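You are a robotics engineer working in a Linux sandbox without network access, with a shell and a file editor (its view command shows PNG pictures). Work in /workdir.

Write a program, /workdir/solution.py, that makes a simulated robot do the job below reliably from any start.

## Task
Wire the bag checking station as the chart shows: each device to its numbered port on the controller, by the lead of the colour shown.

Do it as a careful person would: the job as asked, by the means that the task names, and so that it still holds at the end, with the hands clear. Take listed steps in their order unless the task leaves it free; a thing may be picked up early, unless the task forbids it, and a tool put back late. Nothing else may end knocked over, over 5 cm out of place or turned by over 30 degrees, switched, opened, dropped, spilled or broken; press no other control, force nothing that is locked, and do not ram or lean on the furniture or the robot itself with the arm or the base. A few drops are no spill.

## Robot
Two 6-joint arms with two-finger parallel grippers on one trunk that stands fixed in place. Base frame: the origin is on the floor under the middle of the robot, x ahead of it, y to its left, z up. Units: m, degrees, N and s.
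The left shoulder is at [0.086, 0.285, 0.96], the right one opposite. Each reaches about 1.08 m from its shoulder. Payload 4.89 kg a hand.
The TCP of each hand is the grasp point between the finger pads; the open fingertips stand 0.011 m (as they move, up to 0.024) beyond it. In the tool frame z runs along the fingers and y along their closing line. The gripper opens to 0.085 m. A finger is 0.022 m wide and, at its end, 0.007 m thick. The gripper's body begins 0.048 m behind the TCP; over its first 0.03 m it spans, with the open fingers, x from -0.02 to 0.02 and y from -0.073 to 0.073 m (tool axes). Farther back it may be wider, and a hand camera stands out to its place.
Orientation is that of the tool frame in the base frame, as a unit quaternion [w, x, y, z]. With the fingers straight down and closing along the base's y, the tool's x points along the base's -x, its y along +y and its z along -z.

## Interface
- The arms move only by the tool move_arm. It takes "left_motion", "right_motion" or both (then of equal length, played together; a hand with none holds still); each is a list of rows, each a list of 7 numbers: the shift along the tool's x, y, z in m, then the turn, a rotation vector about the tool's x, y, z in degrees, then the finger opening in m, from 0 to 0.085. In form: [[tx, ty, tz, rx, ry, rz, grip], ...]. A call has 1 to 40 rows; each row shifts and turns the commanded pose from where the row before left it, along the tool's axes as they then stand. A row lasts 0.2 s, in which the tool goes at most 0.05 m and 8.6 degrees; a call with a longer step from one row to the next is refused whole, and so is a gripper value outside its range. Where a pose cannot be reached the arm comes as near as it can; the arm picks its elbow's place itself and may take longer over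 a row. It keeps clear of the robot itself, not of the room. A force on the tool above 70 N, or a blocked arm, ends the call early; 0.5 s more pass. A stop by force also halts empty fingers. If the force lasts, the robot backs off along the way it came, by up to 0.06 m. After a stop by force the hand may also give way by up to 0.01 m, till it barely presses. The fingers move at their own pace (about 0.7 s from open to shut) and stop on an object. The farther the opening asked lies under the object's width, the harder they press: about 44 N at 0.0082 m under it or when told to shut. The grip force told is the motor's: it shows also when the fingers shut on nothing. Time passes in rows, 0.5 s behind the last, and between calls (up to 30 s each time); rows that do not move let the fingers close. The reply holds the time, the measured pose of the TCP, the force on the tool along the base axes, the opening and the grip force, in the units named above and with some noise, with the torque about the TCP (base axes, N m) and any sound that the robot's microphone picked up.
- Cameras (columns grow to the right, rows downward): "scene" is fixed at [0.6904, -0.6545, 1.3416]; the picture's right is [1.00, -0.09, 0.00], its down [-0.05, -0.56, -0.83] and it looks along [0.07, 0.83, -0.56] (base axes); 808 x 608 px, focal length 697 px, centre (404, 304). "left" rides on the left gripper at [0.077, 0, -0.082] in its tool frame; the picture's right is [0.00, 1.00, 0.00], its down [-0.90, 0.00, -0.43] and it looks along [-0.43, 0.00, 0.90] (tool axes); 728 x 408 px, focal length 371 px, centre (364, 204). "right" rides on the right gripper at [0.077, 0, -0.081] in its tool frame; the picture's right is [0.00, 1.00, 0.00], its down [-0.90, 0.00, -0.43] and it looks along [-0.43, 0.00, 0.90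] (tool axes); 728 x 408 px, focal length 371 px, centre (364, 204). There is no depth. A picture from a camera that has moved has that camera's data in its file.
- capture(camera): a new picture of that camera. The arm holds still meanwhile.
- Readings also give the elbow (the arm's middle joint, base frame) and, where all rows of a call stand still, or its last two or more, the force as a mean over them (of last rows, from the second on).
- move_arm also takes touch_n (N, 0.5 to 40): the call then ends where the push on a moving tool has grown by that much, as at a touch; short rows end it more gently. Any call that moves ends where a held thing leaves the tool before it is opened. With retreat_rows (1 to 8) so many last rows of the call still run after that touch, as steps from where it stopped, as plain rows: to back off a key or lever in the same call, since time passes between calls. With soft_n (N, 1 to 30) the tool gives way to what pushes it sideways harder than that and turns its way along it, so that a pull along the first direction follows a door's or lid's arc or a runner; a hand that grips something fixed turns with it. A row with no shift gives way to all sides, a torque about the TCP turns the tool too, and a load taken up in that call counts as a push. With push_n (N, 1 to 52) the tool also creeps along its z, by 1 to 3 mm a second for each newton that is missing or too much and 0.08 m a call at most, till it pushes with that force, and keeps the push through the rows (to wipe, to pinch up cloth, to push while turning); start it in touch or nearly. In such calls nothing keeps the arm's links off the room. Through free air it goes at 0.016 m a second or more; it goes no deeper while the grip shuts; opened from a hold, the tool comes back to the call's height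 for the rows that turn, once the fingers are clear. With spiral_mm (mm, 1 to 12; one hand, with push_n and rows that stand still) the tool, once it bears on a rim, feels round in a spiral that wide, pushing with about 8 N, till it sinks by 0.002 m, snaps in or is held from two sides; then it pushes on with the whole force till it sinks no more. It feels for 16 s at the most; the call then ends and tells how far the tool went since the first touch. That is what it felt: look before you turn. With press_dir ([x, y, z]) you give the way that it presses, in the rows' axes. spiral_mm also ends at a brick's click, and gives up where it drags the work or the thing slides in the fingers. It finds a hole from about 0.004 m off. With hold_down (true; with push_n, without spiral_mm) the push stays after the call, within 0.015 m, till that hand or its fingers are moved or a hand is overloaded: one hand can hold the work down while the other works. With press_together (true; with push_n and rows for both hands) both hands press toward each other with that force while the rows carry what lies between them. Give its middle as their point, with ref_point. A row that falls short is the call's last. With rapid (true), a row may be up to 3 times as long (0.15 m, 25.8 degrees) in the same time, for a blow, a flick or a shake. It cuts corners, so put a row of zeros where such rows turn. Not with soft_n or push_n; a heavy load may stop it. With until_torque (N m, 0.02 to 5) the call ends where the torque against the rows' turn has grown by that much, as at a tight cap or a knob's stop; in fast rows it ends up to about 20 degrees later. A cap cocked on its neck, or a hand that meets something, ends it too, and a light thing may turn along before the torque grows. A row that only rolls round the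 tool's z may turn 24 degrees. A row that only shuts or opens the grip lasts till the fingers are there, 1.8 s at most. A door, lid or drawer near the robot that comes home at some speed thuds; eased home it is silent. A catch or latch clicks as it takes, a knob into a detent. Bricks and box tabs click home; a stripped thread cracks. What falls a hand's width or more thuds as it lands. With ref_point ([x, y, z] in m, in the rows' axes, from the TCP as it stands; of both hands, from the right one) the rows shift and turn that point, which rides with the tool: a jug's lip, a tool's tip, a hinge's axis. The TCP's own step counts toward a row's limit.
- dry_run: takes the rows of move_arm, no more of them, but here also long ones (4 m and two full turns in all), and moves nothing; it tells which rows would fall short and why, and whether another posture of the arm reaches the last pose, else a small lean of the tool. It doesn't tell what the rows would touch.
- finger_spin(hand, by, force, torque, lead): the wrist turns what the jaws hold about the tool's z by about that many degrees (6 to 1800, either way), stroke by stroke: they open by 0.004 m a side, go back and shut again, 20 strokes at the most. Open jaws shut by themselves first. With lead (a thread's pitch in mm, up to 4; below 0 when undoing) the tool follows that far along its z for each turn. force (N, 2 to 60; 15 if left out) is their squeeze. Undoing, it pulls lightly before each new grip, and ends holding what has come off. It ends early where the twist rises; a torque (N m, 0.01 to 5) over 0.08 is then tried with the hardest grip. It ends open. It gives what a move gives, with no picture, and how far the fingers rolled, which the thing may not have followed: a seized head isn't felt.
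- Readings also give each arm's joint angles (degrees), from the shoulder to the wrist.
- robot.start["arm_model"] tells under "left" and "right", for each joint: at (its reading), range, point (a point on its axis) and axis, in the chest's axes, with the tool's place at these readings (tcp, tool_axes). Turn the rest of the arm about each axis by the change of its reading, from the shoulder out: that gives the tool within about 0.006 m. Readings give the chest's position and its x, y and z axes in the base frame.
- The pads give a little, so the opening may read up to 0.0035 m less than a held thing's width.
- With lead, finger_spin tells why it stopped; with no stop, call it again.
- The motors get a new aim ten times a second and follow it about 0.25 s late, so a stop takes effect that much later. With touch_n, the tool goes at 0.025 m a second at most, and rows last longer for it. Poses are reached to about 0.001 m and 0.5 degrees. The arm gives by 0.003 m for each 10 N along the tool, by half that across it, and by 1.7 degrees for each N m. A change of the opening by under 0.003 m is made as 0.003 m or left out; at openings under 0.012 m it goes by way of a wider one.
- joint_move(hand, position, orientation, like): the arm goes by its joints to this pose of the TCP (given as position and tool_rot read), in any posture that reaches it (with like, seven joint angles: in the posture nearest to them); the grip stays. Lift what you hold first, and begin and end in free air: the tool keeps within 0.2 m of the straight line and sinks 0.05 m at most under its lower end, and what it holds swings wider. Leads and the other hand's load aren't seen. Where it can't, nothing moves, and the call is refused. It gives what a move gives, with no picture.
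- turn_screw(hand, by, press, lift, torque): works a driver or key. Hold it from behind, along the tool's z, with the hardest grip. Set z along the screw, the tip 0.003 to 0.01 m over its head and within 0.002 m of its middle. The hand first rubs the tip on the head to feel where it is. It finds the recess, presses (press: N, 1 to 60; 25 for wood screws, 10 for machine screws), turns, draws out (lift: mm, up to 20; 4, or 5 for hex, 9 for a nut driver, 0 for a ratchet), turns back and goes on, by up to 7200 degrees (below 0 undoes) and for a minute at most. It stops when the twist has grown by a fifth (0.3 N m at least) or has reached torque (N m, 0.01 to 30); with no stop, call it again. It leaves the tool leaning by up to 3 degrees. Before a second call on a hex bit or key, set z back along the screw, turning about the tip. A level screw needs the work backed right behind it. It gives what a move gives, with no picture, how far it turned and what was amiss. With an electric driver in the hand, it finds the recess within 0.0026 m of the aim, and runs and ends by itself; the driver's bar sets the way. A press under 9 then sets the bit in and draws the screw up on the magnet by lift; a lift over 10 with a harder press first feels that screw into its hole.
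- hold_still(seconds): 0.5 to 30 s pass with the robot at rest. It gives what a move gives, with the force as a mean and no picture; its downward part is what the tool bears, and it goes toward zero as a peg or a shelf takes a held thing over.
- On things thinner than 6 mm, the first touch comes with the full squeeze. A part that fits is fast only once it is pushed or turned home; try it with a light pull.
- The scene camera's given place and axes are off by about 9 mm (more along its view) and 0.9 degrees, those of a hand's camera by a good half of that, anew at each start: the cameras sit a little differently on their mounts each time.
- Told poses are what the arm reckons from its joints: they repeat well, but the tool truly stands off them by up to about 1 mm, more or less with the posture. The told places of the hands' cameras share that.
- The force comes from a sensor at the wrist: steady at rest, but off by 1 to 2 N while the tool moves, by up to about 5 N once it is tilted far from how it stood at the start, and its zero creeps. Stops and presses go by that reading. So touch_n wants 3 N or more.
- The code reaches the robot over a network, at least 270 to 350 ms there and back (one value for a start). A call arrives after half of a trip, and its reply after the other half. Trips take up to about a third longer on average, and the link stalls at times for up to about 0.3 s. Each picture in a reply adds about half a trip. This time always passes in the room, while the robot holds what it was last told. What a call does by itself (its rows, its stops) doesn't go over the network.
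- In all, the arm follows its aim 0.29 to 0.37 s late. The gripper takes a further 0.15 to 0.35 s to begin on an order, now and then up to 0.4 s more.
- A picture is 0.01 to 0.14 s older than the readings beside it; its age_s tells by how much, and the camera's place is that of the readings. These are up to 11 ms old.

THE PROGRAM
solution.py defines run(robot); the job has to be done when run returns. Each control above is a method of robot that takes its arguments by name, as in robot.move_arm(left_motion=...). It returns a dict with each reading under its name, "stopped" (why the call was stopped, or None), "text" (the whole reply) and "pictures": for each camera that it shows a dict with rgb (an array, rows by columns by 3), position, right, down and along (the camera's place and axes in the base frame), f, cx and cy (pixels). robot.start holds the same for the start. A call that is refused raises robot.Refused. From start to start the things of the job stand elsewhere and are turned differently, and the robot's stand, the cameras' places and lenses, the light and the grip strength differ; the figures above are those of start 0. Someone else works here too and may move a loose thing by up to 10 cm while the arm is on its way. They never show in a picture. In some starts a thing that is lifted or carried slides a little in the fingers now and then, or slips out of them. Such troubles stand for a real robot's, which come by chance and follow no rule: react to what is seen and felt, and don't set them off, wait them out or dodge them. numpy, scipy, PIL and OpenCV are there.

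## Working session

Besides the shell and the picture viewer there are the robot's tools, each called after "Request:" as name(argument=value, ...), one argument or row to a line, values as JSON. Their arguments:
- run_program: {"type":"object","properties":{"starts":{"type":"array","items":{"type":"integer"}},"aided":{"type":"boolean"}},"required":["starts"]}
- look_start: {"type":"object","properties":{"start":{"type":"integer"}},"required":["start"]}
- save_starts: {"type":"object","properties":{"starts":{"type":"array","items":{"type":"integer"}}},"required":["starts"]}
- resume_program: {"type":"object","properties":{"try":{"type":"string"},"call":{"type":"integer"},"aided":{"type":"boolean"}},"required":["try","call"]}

Start 0 reads:
t: 0.0
left_position: [0.654, 0.3986, 1.0177]
left_tool_rot: [0.0, 0.0, 1.0, 0.0]
left_wrist_force: [0.0, 0.0, 0.0]
left_ft_torque: [0.0, 0.0, 0.0]
left_gripper_width: 0.0853
left_gripper_force: 0.1
left_joint angles: [-11.0, 14.1, 0.0, 92.5, 106.7, 90.0, -11.0]
left_elbow: [0.163, 0.4331, 1.3721]
right_position: [0.5278, -0.1874, 1.0165]
right_tool_rot: [0.0, 0.0, 1.0, 0.0]
right_wrist_force: [0.0, 0.0, 0.0]
right_ft_torque: [0.0, 0.0, 0.0]
right_gripper_width: 0.0853
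right_gripper_force: 0.1
right_joint angles: [11.5, 4.5, 0.0, 104.2, 108.7, 90.0, 11.5]
right_elbow: [0.0909, -0.4068, 1.384]
chest position: [-0.0001, -0.0001, 0.9598]
chest axes: [[1.0, 0.0, 0.0], [0.0, 1.0, 0.0], [0.0, 0.0, 1.0]]
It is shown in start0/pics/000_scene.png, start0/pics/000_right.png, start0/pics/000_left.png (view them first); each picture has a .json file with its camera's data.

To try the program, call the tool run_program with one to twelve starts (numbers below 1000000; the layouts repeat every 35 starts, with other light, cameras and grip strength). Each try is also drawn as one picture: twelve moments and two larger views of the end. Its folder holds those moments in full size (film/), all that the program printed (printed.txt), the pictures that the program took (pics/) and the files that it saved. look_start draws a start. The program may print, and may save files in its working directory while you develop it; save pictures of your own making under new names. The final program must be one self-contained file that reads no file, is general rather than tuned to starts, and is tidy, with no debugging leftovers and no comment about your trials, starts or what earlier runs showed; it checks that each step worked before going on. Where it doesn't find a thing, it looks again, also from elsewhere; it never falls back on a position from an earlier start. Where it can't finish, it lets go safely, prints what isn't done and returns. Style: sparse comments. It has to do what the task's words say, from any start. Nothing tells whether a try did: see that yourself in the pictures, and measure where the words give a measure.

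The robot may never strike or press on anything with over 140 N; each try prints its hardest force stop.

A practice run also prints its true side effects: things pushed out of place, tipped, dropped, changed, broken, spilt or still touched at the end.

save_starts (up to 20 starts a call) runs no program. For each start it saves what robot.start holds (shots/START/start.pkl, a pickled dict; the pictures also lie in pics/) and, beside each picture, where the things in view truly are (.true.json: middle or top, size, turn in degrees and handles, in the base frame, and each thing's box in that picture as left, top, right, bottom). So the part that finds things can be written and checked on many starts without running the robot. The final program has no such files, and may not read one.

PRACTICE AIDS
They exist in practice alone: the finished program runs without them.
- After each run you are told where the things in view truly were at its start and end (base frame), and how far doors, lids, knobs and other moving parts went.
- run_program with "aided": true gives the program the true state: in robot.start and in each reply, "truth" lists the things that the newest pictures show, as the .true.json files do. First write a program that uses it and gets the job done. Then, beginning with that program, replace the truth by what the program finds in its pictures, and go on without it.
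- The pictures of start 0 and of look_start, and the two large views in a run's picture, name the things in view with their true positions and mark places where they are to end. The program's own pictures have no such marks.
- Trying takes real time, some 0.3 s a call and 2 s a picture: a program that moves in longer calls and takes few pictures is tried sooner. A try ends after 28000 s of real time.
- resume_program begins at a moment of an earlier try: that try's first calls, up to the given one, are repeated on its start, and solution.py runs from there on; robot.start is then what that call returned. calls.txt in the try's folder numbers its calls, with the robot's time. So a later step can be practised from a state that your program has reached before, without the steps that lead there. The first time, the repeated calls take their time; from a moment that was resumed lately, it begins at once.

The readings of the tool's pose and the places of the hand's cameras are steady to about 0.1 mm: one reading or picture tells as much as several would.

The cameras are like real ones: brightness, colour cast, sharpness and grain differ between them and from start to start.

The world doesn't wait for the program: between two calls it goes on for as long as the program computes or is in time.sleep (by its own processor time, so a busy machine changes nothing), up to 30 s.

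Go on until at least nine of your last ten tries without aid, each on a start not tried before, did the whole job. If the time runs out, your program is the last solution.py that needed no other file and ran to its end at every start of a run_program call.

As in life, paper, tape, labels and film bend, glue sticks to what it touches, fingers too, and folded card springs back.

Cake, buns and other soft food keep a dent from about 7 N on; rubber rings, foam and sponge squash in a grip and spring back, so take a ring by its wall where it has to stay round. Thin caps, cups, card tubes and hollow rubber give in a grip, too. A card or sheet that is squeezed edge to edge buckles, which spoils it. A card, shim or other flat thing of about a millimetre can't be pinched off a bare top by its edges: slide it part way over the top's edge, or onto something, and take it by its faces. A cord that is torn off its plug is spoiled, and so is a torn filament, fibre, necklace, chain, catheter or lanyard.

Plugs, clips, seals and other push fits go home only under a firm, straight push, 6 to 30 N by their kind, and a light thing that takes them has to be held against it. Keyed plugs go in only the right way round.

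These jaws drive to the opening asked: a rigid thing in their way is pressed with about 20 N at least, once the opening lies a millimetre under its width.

```bash
cd /workdir; ls -laR . | head -50; for f in start0/pics/*.json; do echo $f; cat $f; echo; done; nproc; free -g; python3 -V; pip list 2>/dev/null
```

```text
.:
total 16
drwxr-xr-x  4 agent agent 4096 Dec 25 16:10 .
drwxr-xr-x 22 root  root  4096 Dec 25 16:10 ..
drwxr-xr-x  2 agent agent 4096 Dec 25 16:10 pics
drwxr-xr-x  3 agent agent 4096 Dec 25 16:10 start0

./pics:
total 8
drwxr-xr-x 2 agent agent 4096 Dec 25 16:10 .
drwxr-xr-x 4 agent agent 4096 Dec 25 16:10 ..

./start0:
total 12
drwxr-xr-x 3 agent agent 4096 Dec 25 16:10 .
drwxr-xr-x 4 agent agent 4096 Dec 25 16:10 ..
drwxr-xr-x 2 agent agent 4096 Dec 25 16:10 pics

./start0/pics:
total 1436
drwxr-xr-x 2 agent agent   4096 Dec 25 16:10 .
drwxr-xr-x 3 agent agent   4096 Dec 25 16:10 ..
-rw-r--r-- 1 agent agent    193 Jan  1  1970 000_left.json
-rw-r--r-- 1 agent agent 456372 Jan  1  1970 000_left.png
-rw-r--r-- 1 agent agent    193 Jan  1  1970 000_right.json
-rw-r--r-- 1 agent agent 322013 Jan  1  1970 000_right.png
-rw-r--r-- 1 agent agent    196 Jan  1  1970 000_scene.json
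-rw-r--r-- 1 agent agent 664748 Jan  1  1970 000_scene.png
start0/pics/000_left.json
{"position": [0.5766, 0.399, 1.0982], "right": [0.0004, 1.0, -0.0024], "down": [0.9033, 0.0006, 0.429], "along": [0.429, -0.0023, -0.9033], "f": 371.1, "cx": 364.0, "cy": 204.0, "age_s": 0.026}
start0/pics/000_right.json
{"position": [0.4516, -0.1877, 1.098], "right": [-0.0009, 1.0, -0.0011], "down": [0.9028, 0.0013, 0.43], "along": [0.43, -0.0006, -0.9028], "f": 371.1, "cx": 364.0, "cy": 204.0, "age_s": 0.031}
start0/pics/000_scene.json
{"position": [0.6904, -0.6545, 1.3416], "right": [0.9963, -0.0857, 0.0], "down": [-0.0478, -0.5556, -0.83], "along": [0.0712, 0.827, -0.5577], "f": 696.9, "cx": 404.0, "cy": 304.0, "age_s": 0.034}
2
               total        used        free      shared  buff/cache   available
Mem:               3           0           3           0           0           3
Swap:              0           0           0
Python 3.13.15
```

View /workdir/start0/pics/000_scene.png

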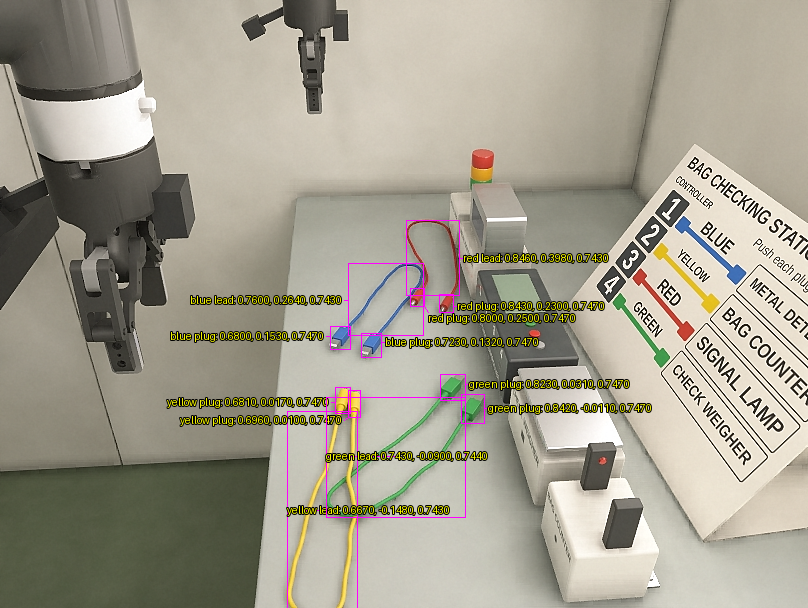

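View /workdir/start0/pics/000_right.png

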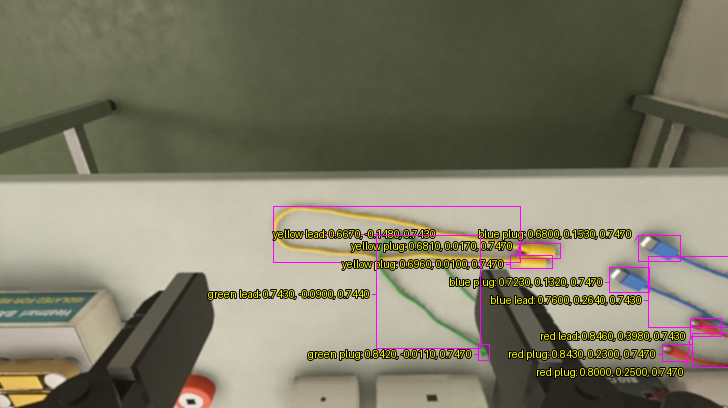

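View /workdir/start0/pics/000_left.png

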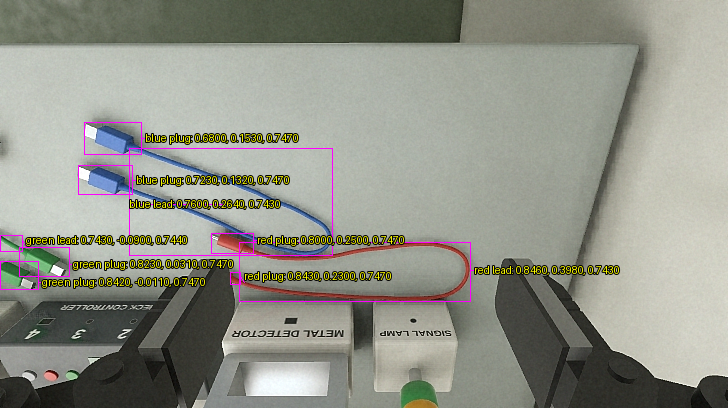

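Request:
save_starts(
  starts=[0,1,2,3,4,5,6,7,8,9,10,11,12,13,14,15,16,17,18,19],
)

```text
shots/0: start.pkl, pics/000_scene.true.json, pics/000_right.true.json, pics/000_left.true.json
shots/1: start.pkl, pics/000_scene.true.json, pics/000_right.true.json, pics/000_left.true.json
shots/2: start.pkl, pics/000_scene.true.json, pics/000_right.true.json, pics/000_left.true.json
shots/3: start.pkl, pics/000_scene.true.json, pics/000_right.true.json, pics/000_left.true.json
shots/4: start.pkl, pics/000_scene.true.json, pics/000_right.true.json, pics/000_left.true.json
shots/5: start.pkl, pics/000_scene.true.json, pics/000_right.true.json, pics/000_left.true.json
shots/6: start.pkl, pics/000_scene.true.json, pics/000_right.true.json, pics/000_left.true.json
shots/7: start.pkl, pics/000_scene.true.json, pics/000_right.true.json, pics/000_left.true.json
shots/8: start.pkl, pics/000_scene.true.json, pics/000_right.true.json, pics/000_left.true.json
shots/9: start.pkl, pics/000_scene.true.json, pics/000_right.true.json, pics/000_left.true.json
shots/10: start.pkl, pics/000_scene.true.json, pics/000_right.true.json, pics/000_left.true.json
shots/11: start.pkl, pics/000_scene.true.json, pics/000_right.true.json, pics/000_left.true.json
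shots/12: start.pkl, pics/000_scene.true.json, pics/000_right.true.json, pics/000_left.true.json
shots/13: start.pkl, pics/000_scene.true.json, pics/000_right.true.json, pics/000_left.true.json
shots/14: start.pkl, pics/000_scene.true.json, pics/000_right.true.json, pics/000_left.true.json
shots/15: start.pkl, pics/000_scene.true.json, pics/000_right.true.json, pics/000_left.true.json
shots/16: start.pkl, pics/000_scene.true.json, pics/000_right.true.json, pics/000_left.true.json
shots/17: start.pkl, pics/000_scene.true.json, pics/000_right.true.json, pics/000_left.true.json
shots/18: start.pkl, pics/000_scene.true.json, pics/000_right.true.json, pics/000_left.true.json
shots/19: start.pkl, pics/000_scene.true.json, pics/000_right.true.json, pics/000_left.true.json
```

Request:
look_start(
  start=1,
)

```text
t: 0.0
left_position: [0.6192, 0.338, 1.026]
left_tool_rot: [0.0, 0.0, 1.0, 0.0]
left_wrist_force: [0.0, 0.0, 0.0]
left_ft_torque: [0.0, 0.0, 0.0]
left_gripper_width: 0.0851
left_gripper_force: 0.0
left_joint angles: [-5.4, 9.9, 0.0, 96.5, 106.4, 90.0, -5.3]
left_elbow: [0.133, 0.42, 1.379]
right_position: [0.527, -0.1903, 1.101]
right_tool_rot: [0.0, 0.0, 1.0, 0.0]
right_wrist_force: [0.0, 0.0, 0.0]
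right_ft_torque: [0.0, 0.0, 0.0]
right_gripper_width: 0.0851
right_gripper_force: 0.0
right_joint angles: [11.2, 1.8, 0.0, 94.4, 96.1, 89.9, 11.2]
right_elbow: [0.071, -0.4112, 1.385]
chest position: [0.0001, 0.0002, 0.9599]
chest axes: [[1.0, 0.0, 0.0], [0.0, 1.0, 0.0], [0.0, 0.0, 1.0]]
pictures: runs/002_start1/pics/000_scene.png, runs/002_start1/pics/000_right.png, runs/002_start1/pics/000_left.png
```

Request:
save_starts(
  starts=[20,21,22,23,24,25,26,27,28,29,30,31,32,33,34,35,36,37,38,39],
)

```text
shots/20: start.pkl, pics/000_scene.true.json, pics/000_right.true.json, pics/000_left.true.json
shots/21: start.pkl, pics/000_scene.true.json, pics/000_right.true.json, pics/000_left.true.json
shots/22: start.pkl, pics/000_scene.true.json, pics/000_right.true.json, pics/000_left.true.json
shots/23: start.pkl, pics/000_scene.true.json, pics/000_right.true.json, pics/000_left.true.json
shots/24: start.pkl, pics/000_scene.true.json, pics/000_right.true.json, pics/000_left.true.json
shots/25: start.pkl, pics/000_scene.true.json, pics/000_right.true.json, pics/000_left.true.json
shots/26: start.pkl, pics/000_scene.true.json, pics/000_right.true.json, pics/000_left.true.json
shots/27: start.pkl, pics/000_scene.true.json, pics/000_right.true.json, pics/000_left.true.json
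shots/28: start.pkl, pics/000_scene.true.json, pics/000_right.true.json, pics/000_left.true.json
shots/29: start.pkl, pics/000_scene.true.json, pics/000_right.true.json, pics/000_left.true.json
shots/30: start.pkl, pics/000_scene.true.json, pics/000_right.true.json, pics/000_left.true.json
shots/31: start.pkl, pics/000_scene.true.json, pics/000_right.true.json, pics/000_left.true.json
shots/32: start.pkl, pics/000_scene.true.json, pics/000_right.true.json, pics/000_left.true.json
shots/33: start.pkl, pics/000_scene.true.json, pics/000_right.true.json, pics/000_left.true.json
shots/34: start.pkl, pics/000_scene.true.json, pics/000_right.true.json, pics/000_left.true.json
shots/35: start.pkl, pics/000_scene.true.json, pics/000_right.true.json, pics/000_left.true.json
shots/36: start.pkl, pics/000_scene.true.json, pics/000_right.true.json, pics/000_left.true.json
shots/37: start.pkl, pics/000_scene.true.json, pics/000_right.true.json, pics/000_left.true.json
shots/38: start.pkl, pics/000_scene.true.json, pics/000_right.true.json, pics/000_left.true.json
shots/39: start.pkl, pics/000_scene.true.json, pics/000_right.true.json, pics/000_left.true.json
```

```bash
cd /workdir; ls shots/0 shots/0/pics; cat shots/0/pics/000_scene.true.json; echo; python3 -c "
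import pickle
d=pickle.load(open('shots/0/start.pkl','rb'))
for k,v in d.items():
    if k=='pictures':
        for c,p in v.items(): print(c,{a:(b if a!='rgb' else b.shape) for a,b in p.items()})
    else: print(k,repr(v))
"; python3 -c "
import cv2,scipy,numpy,PIL;print(cv2.__version__,scipy.__version__,numpy.__version__,PIL.__version__)
import pkgutil;print([m.name for m in pkgutil.iter_modules() if 'site-packages' in str(m.module_finder)])"; fc-list | head
```

```text
shots/0:
pics
start.pkl

shots/0/pics:
000_left.json
000_left.png
000_left.true.json
000_right.json
000_right.png
000_right.true.json
000_scene.json
000_scene.png
000_scene.true.json
{"time_s": 0.0, "things": [{"name": "blue lead", "centre": [0.76, 0.264, 0.743], "corners": [[0.789, 0.359, 0.742], [0.69, 0.174, 0.747], [0.734, 0.153, 0.747], [0.813, 0.348, 0.742]], "top_z": 0.747, "box": [348, 263, 423, 335]}, {"name": "blue plug", "centre": [0.68, 0.153, 0.747], "size": [0.016, 0.014, 0.051], "yaw": 154.0, "tilt": 90, "foot_top_z": [0.74, 0.754], "box": [330, 326, 350, 349]}, {"name": "blue plug", "centre": [0.723, 0.132, 0.747], "size": [0.016, 0.014, 0.051], "yaw": 154.0, "tilt": 90, "foot_top_z": [0.74, 0.754], "box": [361, 333, 381, 357]}, {"name": "yellow lead", "centre": [0.667, -0.148, 0.743], "corners": [[0.677, -0.004, 0.747], [0.635, -0.269, 0.742], [0.669, -0.274, 0.742], [0.695, -0.012, 0.747]], "top_z": 0.747, "box": [287, 411, 357, 608]}, {"name": "yellow plug", "centre": [0.681, 0.017, 0.747], "size": [0.014, 0.014, 0.048], "yaw": -11.0, "tilt": 90, "foot_top_z": [0.739, 0.754], "box": [335, 387, 350, 413]}, {"name": "yellow plug", "centre": [0.696, 0.01, 0.747], "size": [0.014, 0.014, 0.048], "yaw": -3.0, "tilt": 90, "foot_top_z": [0.739, 0.755], "box": [348, 390, 360, 417]}, {"name":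 "red lead", "centre": [0.846, 0.398, 0.743], "corners": [[0.869, 0.511, 0.742], [0.819, 0.512, 0.742], [0.809, 0.27, 0.747], [0.853, 0.249, 0.747]], "top_z": 0.747, "box": [406, 220, 459, 295]}, {"name": "red plug", "centre": [0.8, 0.25, 0.747], "size": [0.014, 0.014, 0.048], "yaw": 155.0, "tilt": 90, "foot_top_z": [0.74, 0.754], "box": [410, 288, 424, 306]}, {"name": "red plug", "centre": [0.843, 0.23, 0.747], "size": [0.014, 0.014, 0.048], "yaw": 155.0, "tilt": 90, "foot_top_z": [0.74, 0.754], "box": [439, 294, 453, 312]}, {"name": "green lead", "centre": [0.743, -0.09, 0.744], "corners": [[0.808, 0.013, 0.747], [0.663, -0.141, 0.744], [0.686, -0.165, 0.747], [0.829, -0.031, 0.747]], "top_z": 0.747, "box": [326, 397, 465, 517]}, {"name": "green plug", "centre": [0.823, 0.031, 0.747], "size": [0.016, 0.014, 0.051], "yaw": -38.0, "tilt": 90, "foot_top_z": [0.74, 0.754], "box": [440, 374, 465, 400]}, {"name": "green plug", "centre": [0.842, -0.011, 0.747], "size": [0.016, 0.014, 0.051], "yaw": -34.0, "tilt": 90, "foot_top_z": [0.74, 0.754], "box": [461, 394, 484, 423]}]}
stopped None
text 't: 0.0\nleft_position: [0.654, 0.3986, 1.0177]\nleft_tool_rot: [0.0, 0.0, 1.0, 0.0]\nleft_wrist_force: [0.0, 0.0, 0.0]\nleft_ft_torque: [0.0, 0.0, 0.0]\nleft_gripper_width: 0.0853\nleft_gripper_force: 0.1\nleft_joint angles: [-11.0, 14.1, 0.0, 92.5, 106.7, 90.0, -11.0]\nleft_elbow: [0.163, 0.4331, 1.3721]\nright_position: [0.5278, -0.1874, 1.0165]\nright_tool_rot: [0.0, 0.0, 1.0, 0.0]\nright_wrist_force: [0.0, 0.0, 0.0]\nright_ft_torque: [0.0, 0.0, 0.0]\nright_gripper_width: 0.0853\nright_gripper_force: 0.1\nright_joint angles: [11.5, 4.5, 0.0, 104.2, 108.7, 90.0, 11.5]\nright_elbow: [0.0909, -0.4068, 1.384]\nchest position: [-0.0001, -0.0001, 0.9598]\nchest axes: [[1.0, 0.0, 0.0], [0.0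, 1.0, 0.0], [0.0, 0.0, 1.0]]'
t 0.0
left_position [0.654, 0.3986, 1.0177]
left_tool_rot [0.0, 0.0, 1.0, 0.0]
left_wrist_force [0.0, 0.0, 0.0]
left_ft_torque [0.0, 0.0, 0.0]
left_gripper_width 0.0853
left_gripper_force 0.1
left_joint angles [-11.0, 14.1, 0.0, 92.5, 106.7, 90.0, -11.0]
left_elbow [0.163, 0.4331, 1.3721]
right_position [0.5278, -0.1874, 1.0165]
right_tool_rot [0.0, 0.0, 1.0, 0.0]
right_wrist_force [0.0, 0.0, 0.0]
right_ft_torque [0.0, 0.0, 0.0]
right_gripper_width 0.0853
right_gripper_force 0.1
right_joint angles [11.5, 4.5, 0.0, 104.2, 108.7, 90.0, 11.5]
right_elbow [0.0909, -0.4068, 1.384]
chest position [-0.0001, -0.0001, 0.9598]
chest axes [[1.0, 0.0, 0.0], [0.0, 1.0, 0.0], [0.0, 0.0, 1.0]]
scene {'position': array([ 0.6904, -0.6545,  1.3416]), 'right': array([ 0.9963, -0.0857,  0.    ]), 'down': array([-0.0478, -0.5556, -0.83  ]), 'along': array([ 0.0712,  0.827 , -0.5577]), 'f': 696.9, 'cx': 404.0, 'cy': 304.0, 'age_s': 0.034, 'rgb': (608, 808, 3)}
right {'position': array([ 0.4516, -0.1877,  1.098 ]), 'right': array([-9.0e-04,  1.0e+00, -1.1e-03]), 'down': array([0.9028, 0.0013, 0.43  ]), 'along': array([ 4.300e-01, -6.000e-04, -9.028e-01]), 'f': 371.1, 'cx': 364.0, 'cy': 204.0, 'age_s': 0.031, 'rgb': (408, 728, 3)}
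left {'position': array([0.5766, 0.399 , 1.0982]), 'right': array([ 4.0e-04,  1.0e+00, -2.4e-03]), 'down': array([9.033e-01, 6.000e-04, 4.290e-01]), 'along': array([ 0.429 , -0.0023, -0.9033]), 'f': 371.1, 'cx': 364.0, 'cy': 204.0, 'age_s': 0.026, 'rgb': (408, 728, 3)}
arm_model {'left': {'at': [-10.97, 14.14, 0.0, 92.53, 106.67, 89.98, -10.99], 'range': [[-170.0, 170.0], [-95.0, 112.0], [0.0, 0.0], [2.0, 164.0], [-66.0, 273.0], [-170.0, 170.0], [-175.0, 175.0]], 'point': [[0.06, 0.42, 0.0], [0.0863, 0.2845, 0.0], [0.0863, 0.2845, 0.0], [0.1633, 0.4329, 0.4121], [0.5319, 0.5043, 0.2996], [0.5561, 0.3797, 0.2996], [0.6543, 0.3986, 0.1996]], 'axis': [[0.0, 0.0, -1.0], [-0.1903, 0.9817, 0.0], [0.0, 0.0, 0.0], [-0.1903, 0.9817, 0.0], [0.1903, -0.9817, 0.0], [0.9817, 0.1903, -0.0002], [0.0001, 0.0004, 1.0]], 'slides': [False, False, False, False, False, False, False], 'tcp': [0.6543, 0.3986, 0.0576], 'tool_axes': [[-1.0, 0.0004, 0.0001], [0.0004, 1.0, -0.0004], [-0.0001, -0.0004, -1.0]]}, 'right': {'at': [11.54, 4.48, 0.0, 104.16, 108.69, 89.97, 11.51], 'range': [[-170.0, 170.0], [-95.0, 112.0], [0.0, 0.0], [2.0, 164.0], [-66.0, 273.0], [-170.0, 170.0], [-175.0, 175.0]], 'point': [[0.06, -0.42, 0.0], [0.0324, -0.2848, 0.0], [0.0324, -0.2848, 0.0], [0.0911, -0.4065, 0.4237], [0.455, -0.3322, 0.2984], [0.4296, -0.2078, 0.2984], [0.5277, -0.1877, 0.1985]], 'axis': [[0.0, 0.0, 1.0], [-0.2001, 0.9798, 0.0], [0.0, 0.0, 0.0], [-0.2001, 0.9798, 0.0], [0.2001, -0.9798, 0.0], [-0.9798, -0.2001, -0.0009], [0.0008, 0.0008, -1.0]], 'slides': [False, False, False, False, False, False, False], 'tcp': [0.5278, -0.1876, 0.0564], 'tool_axes': [[-1.0, -0.0006, -0.0008], [-0.0006, 1.0, 0.0008], [0.0008, 0.0008, -1.0]]}}
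4.12.0 1.16.1 2.3.5 12.3.0
['OpenGL', 'PIL', 'absl', 'etils', 'fsspec', 'glfw', 'importlib_resources', 'mujoco', 'numpy', 'scipy', 'typing_extensions', 'zipp']bash: fc-list: command not found
```

```bash
cd /workdir; mkdir -p tools view; cat > tools/mont.py <<'E'
import sys,pickle,numpy as np,cv2
from PIL import Image
def load(s): return pickle.load(open(f'/workdir/shots/{s}/start.pkl','rb'))
def mont(ims,cols,out):
    h=max(i.shape[0] for i in ims);w=max(i.shape[1] for i in ims)
    rows=(len(ims)+cols-1)//cols
    M=np.zeros((rows*h,cols*w,3),np.uint8)
    for k,i in enumerate(ims):
        if i.ndim==2:i=np.dstack([i]*3)
        M[k//cols*h:k//cols*h+i.shape[0],k%cols*w:k%cols*w+i.shape[1]]=i
    Image.fromarray(M).save(out)
if __name__=='__main__':
    cam=sys.argv[1];ss=[int(a) for a in sys.argv[4:]]
    ims=[]
    for s in ss:
        im=load(s)['pictures'][cam]['rgb'].copy()
        cv2.putText(im,str(s),(5,25),0,0.9,(255,0,255),2);ims.append(im)
    mont(ims,int(sys.argv[2]),sys.argv[3])
E
python3 tools/mont.py scene 2 view/a.png 1 2 3 4; python3 tools/mont.py scene 2 view/b.png 5 6 7 8
```

```text
(no output)
```

View /workdir/view/a.png

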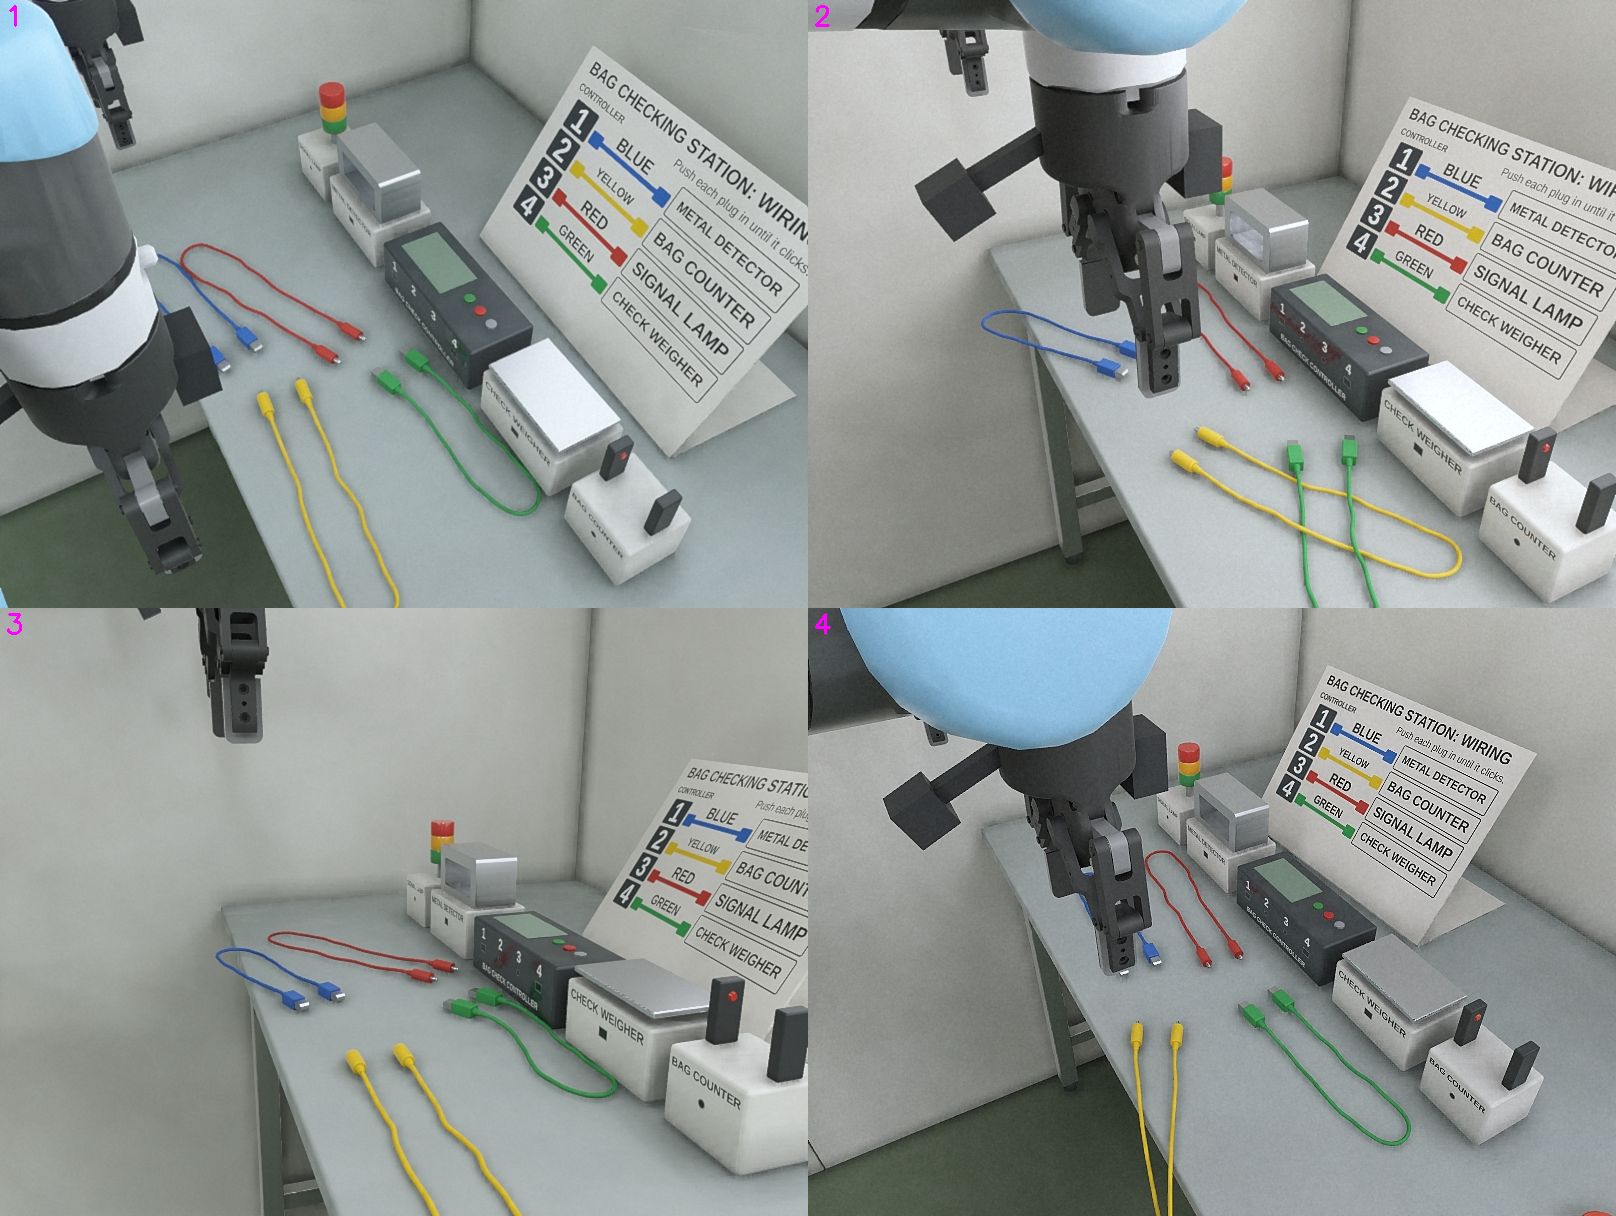

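View /workdir/view/b.png

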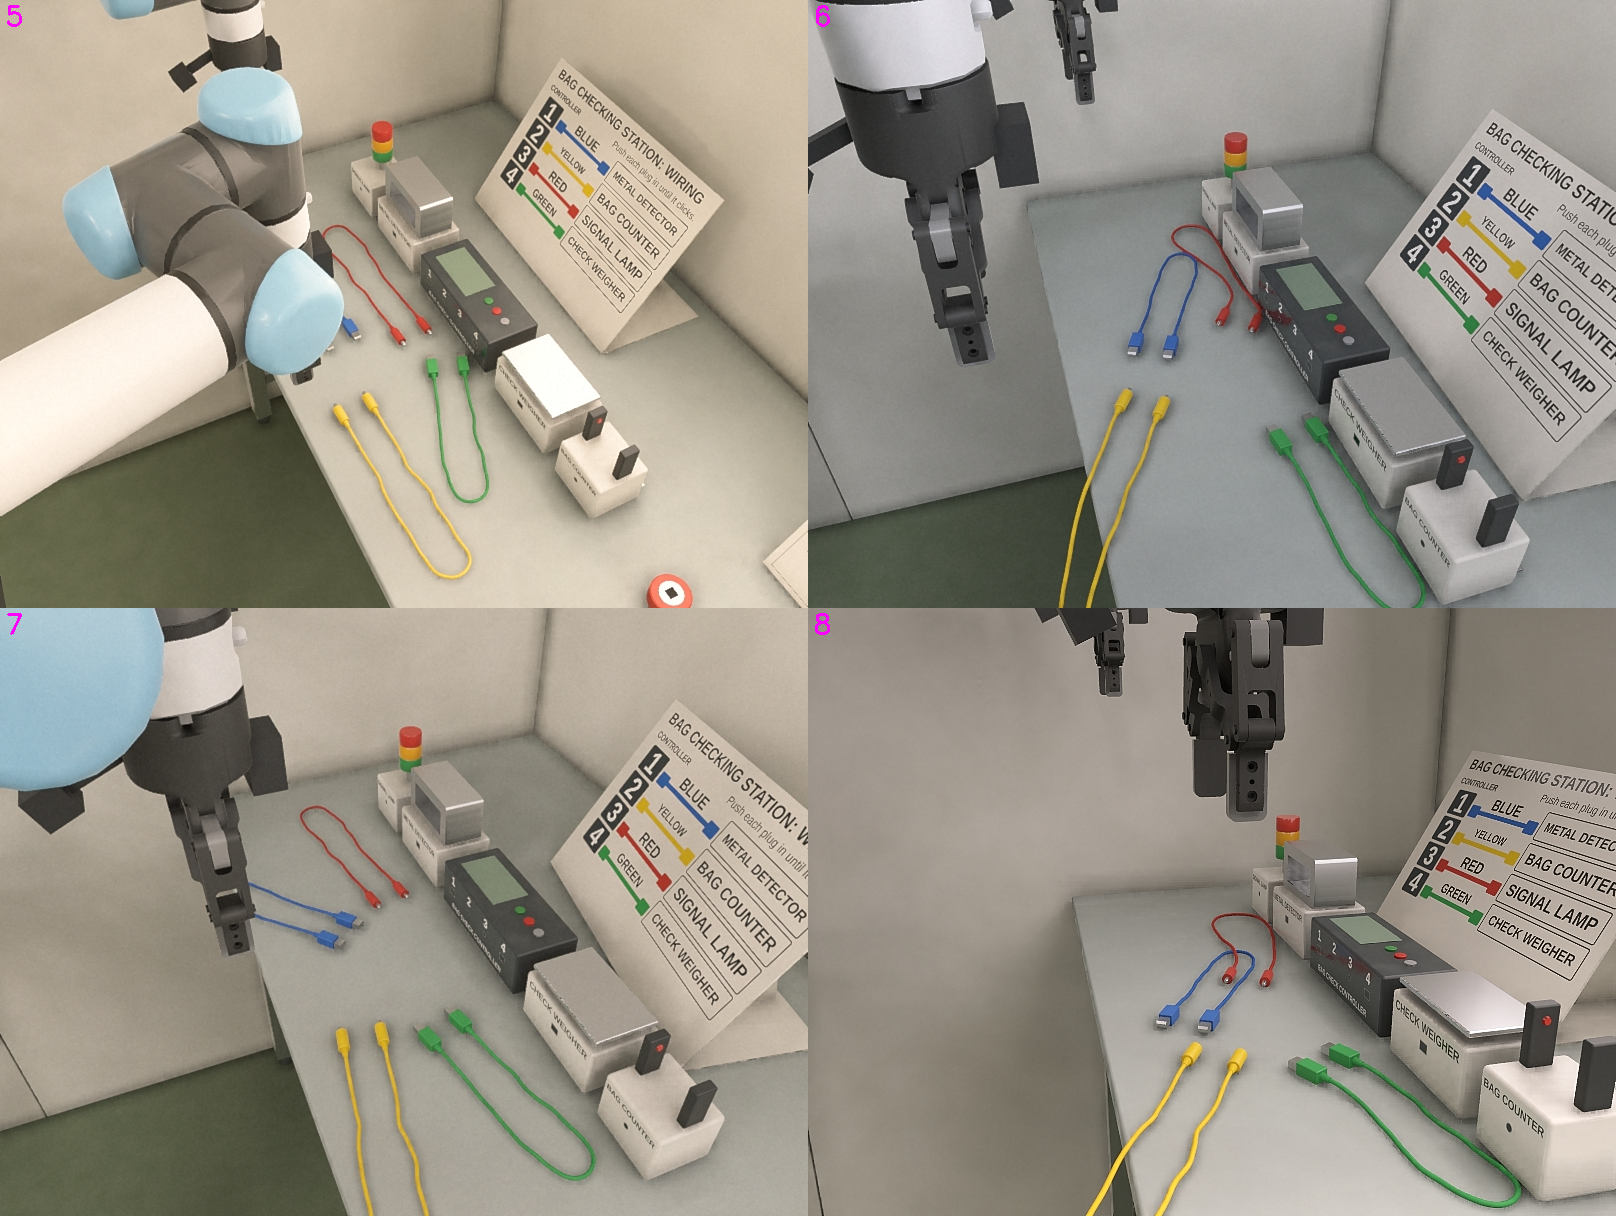

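```bash
cd /workdir; cat > tools/m2.py <<'E'
import sys;sys.path.insert(0,'tools')
from mont import *
for name,rng in (('a',range(9,22)),('b',range(22,38))):
    ims=[]
    for s in rng:
        im=cv2.resize(load(s)['pictures']['scene']['rgb'],None,fx=.6,fy=.6,interpolation=cv2.INTER_AREA)
        cv2.putText(im,str(s),(5,25),0,0.9,(255,0,255),2);ims.append(im)
    mont(ims,4,f'view/{name}.png')
E
python3 tools/m2.py
```

```text
(no output)
```

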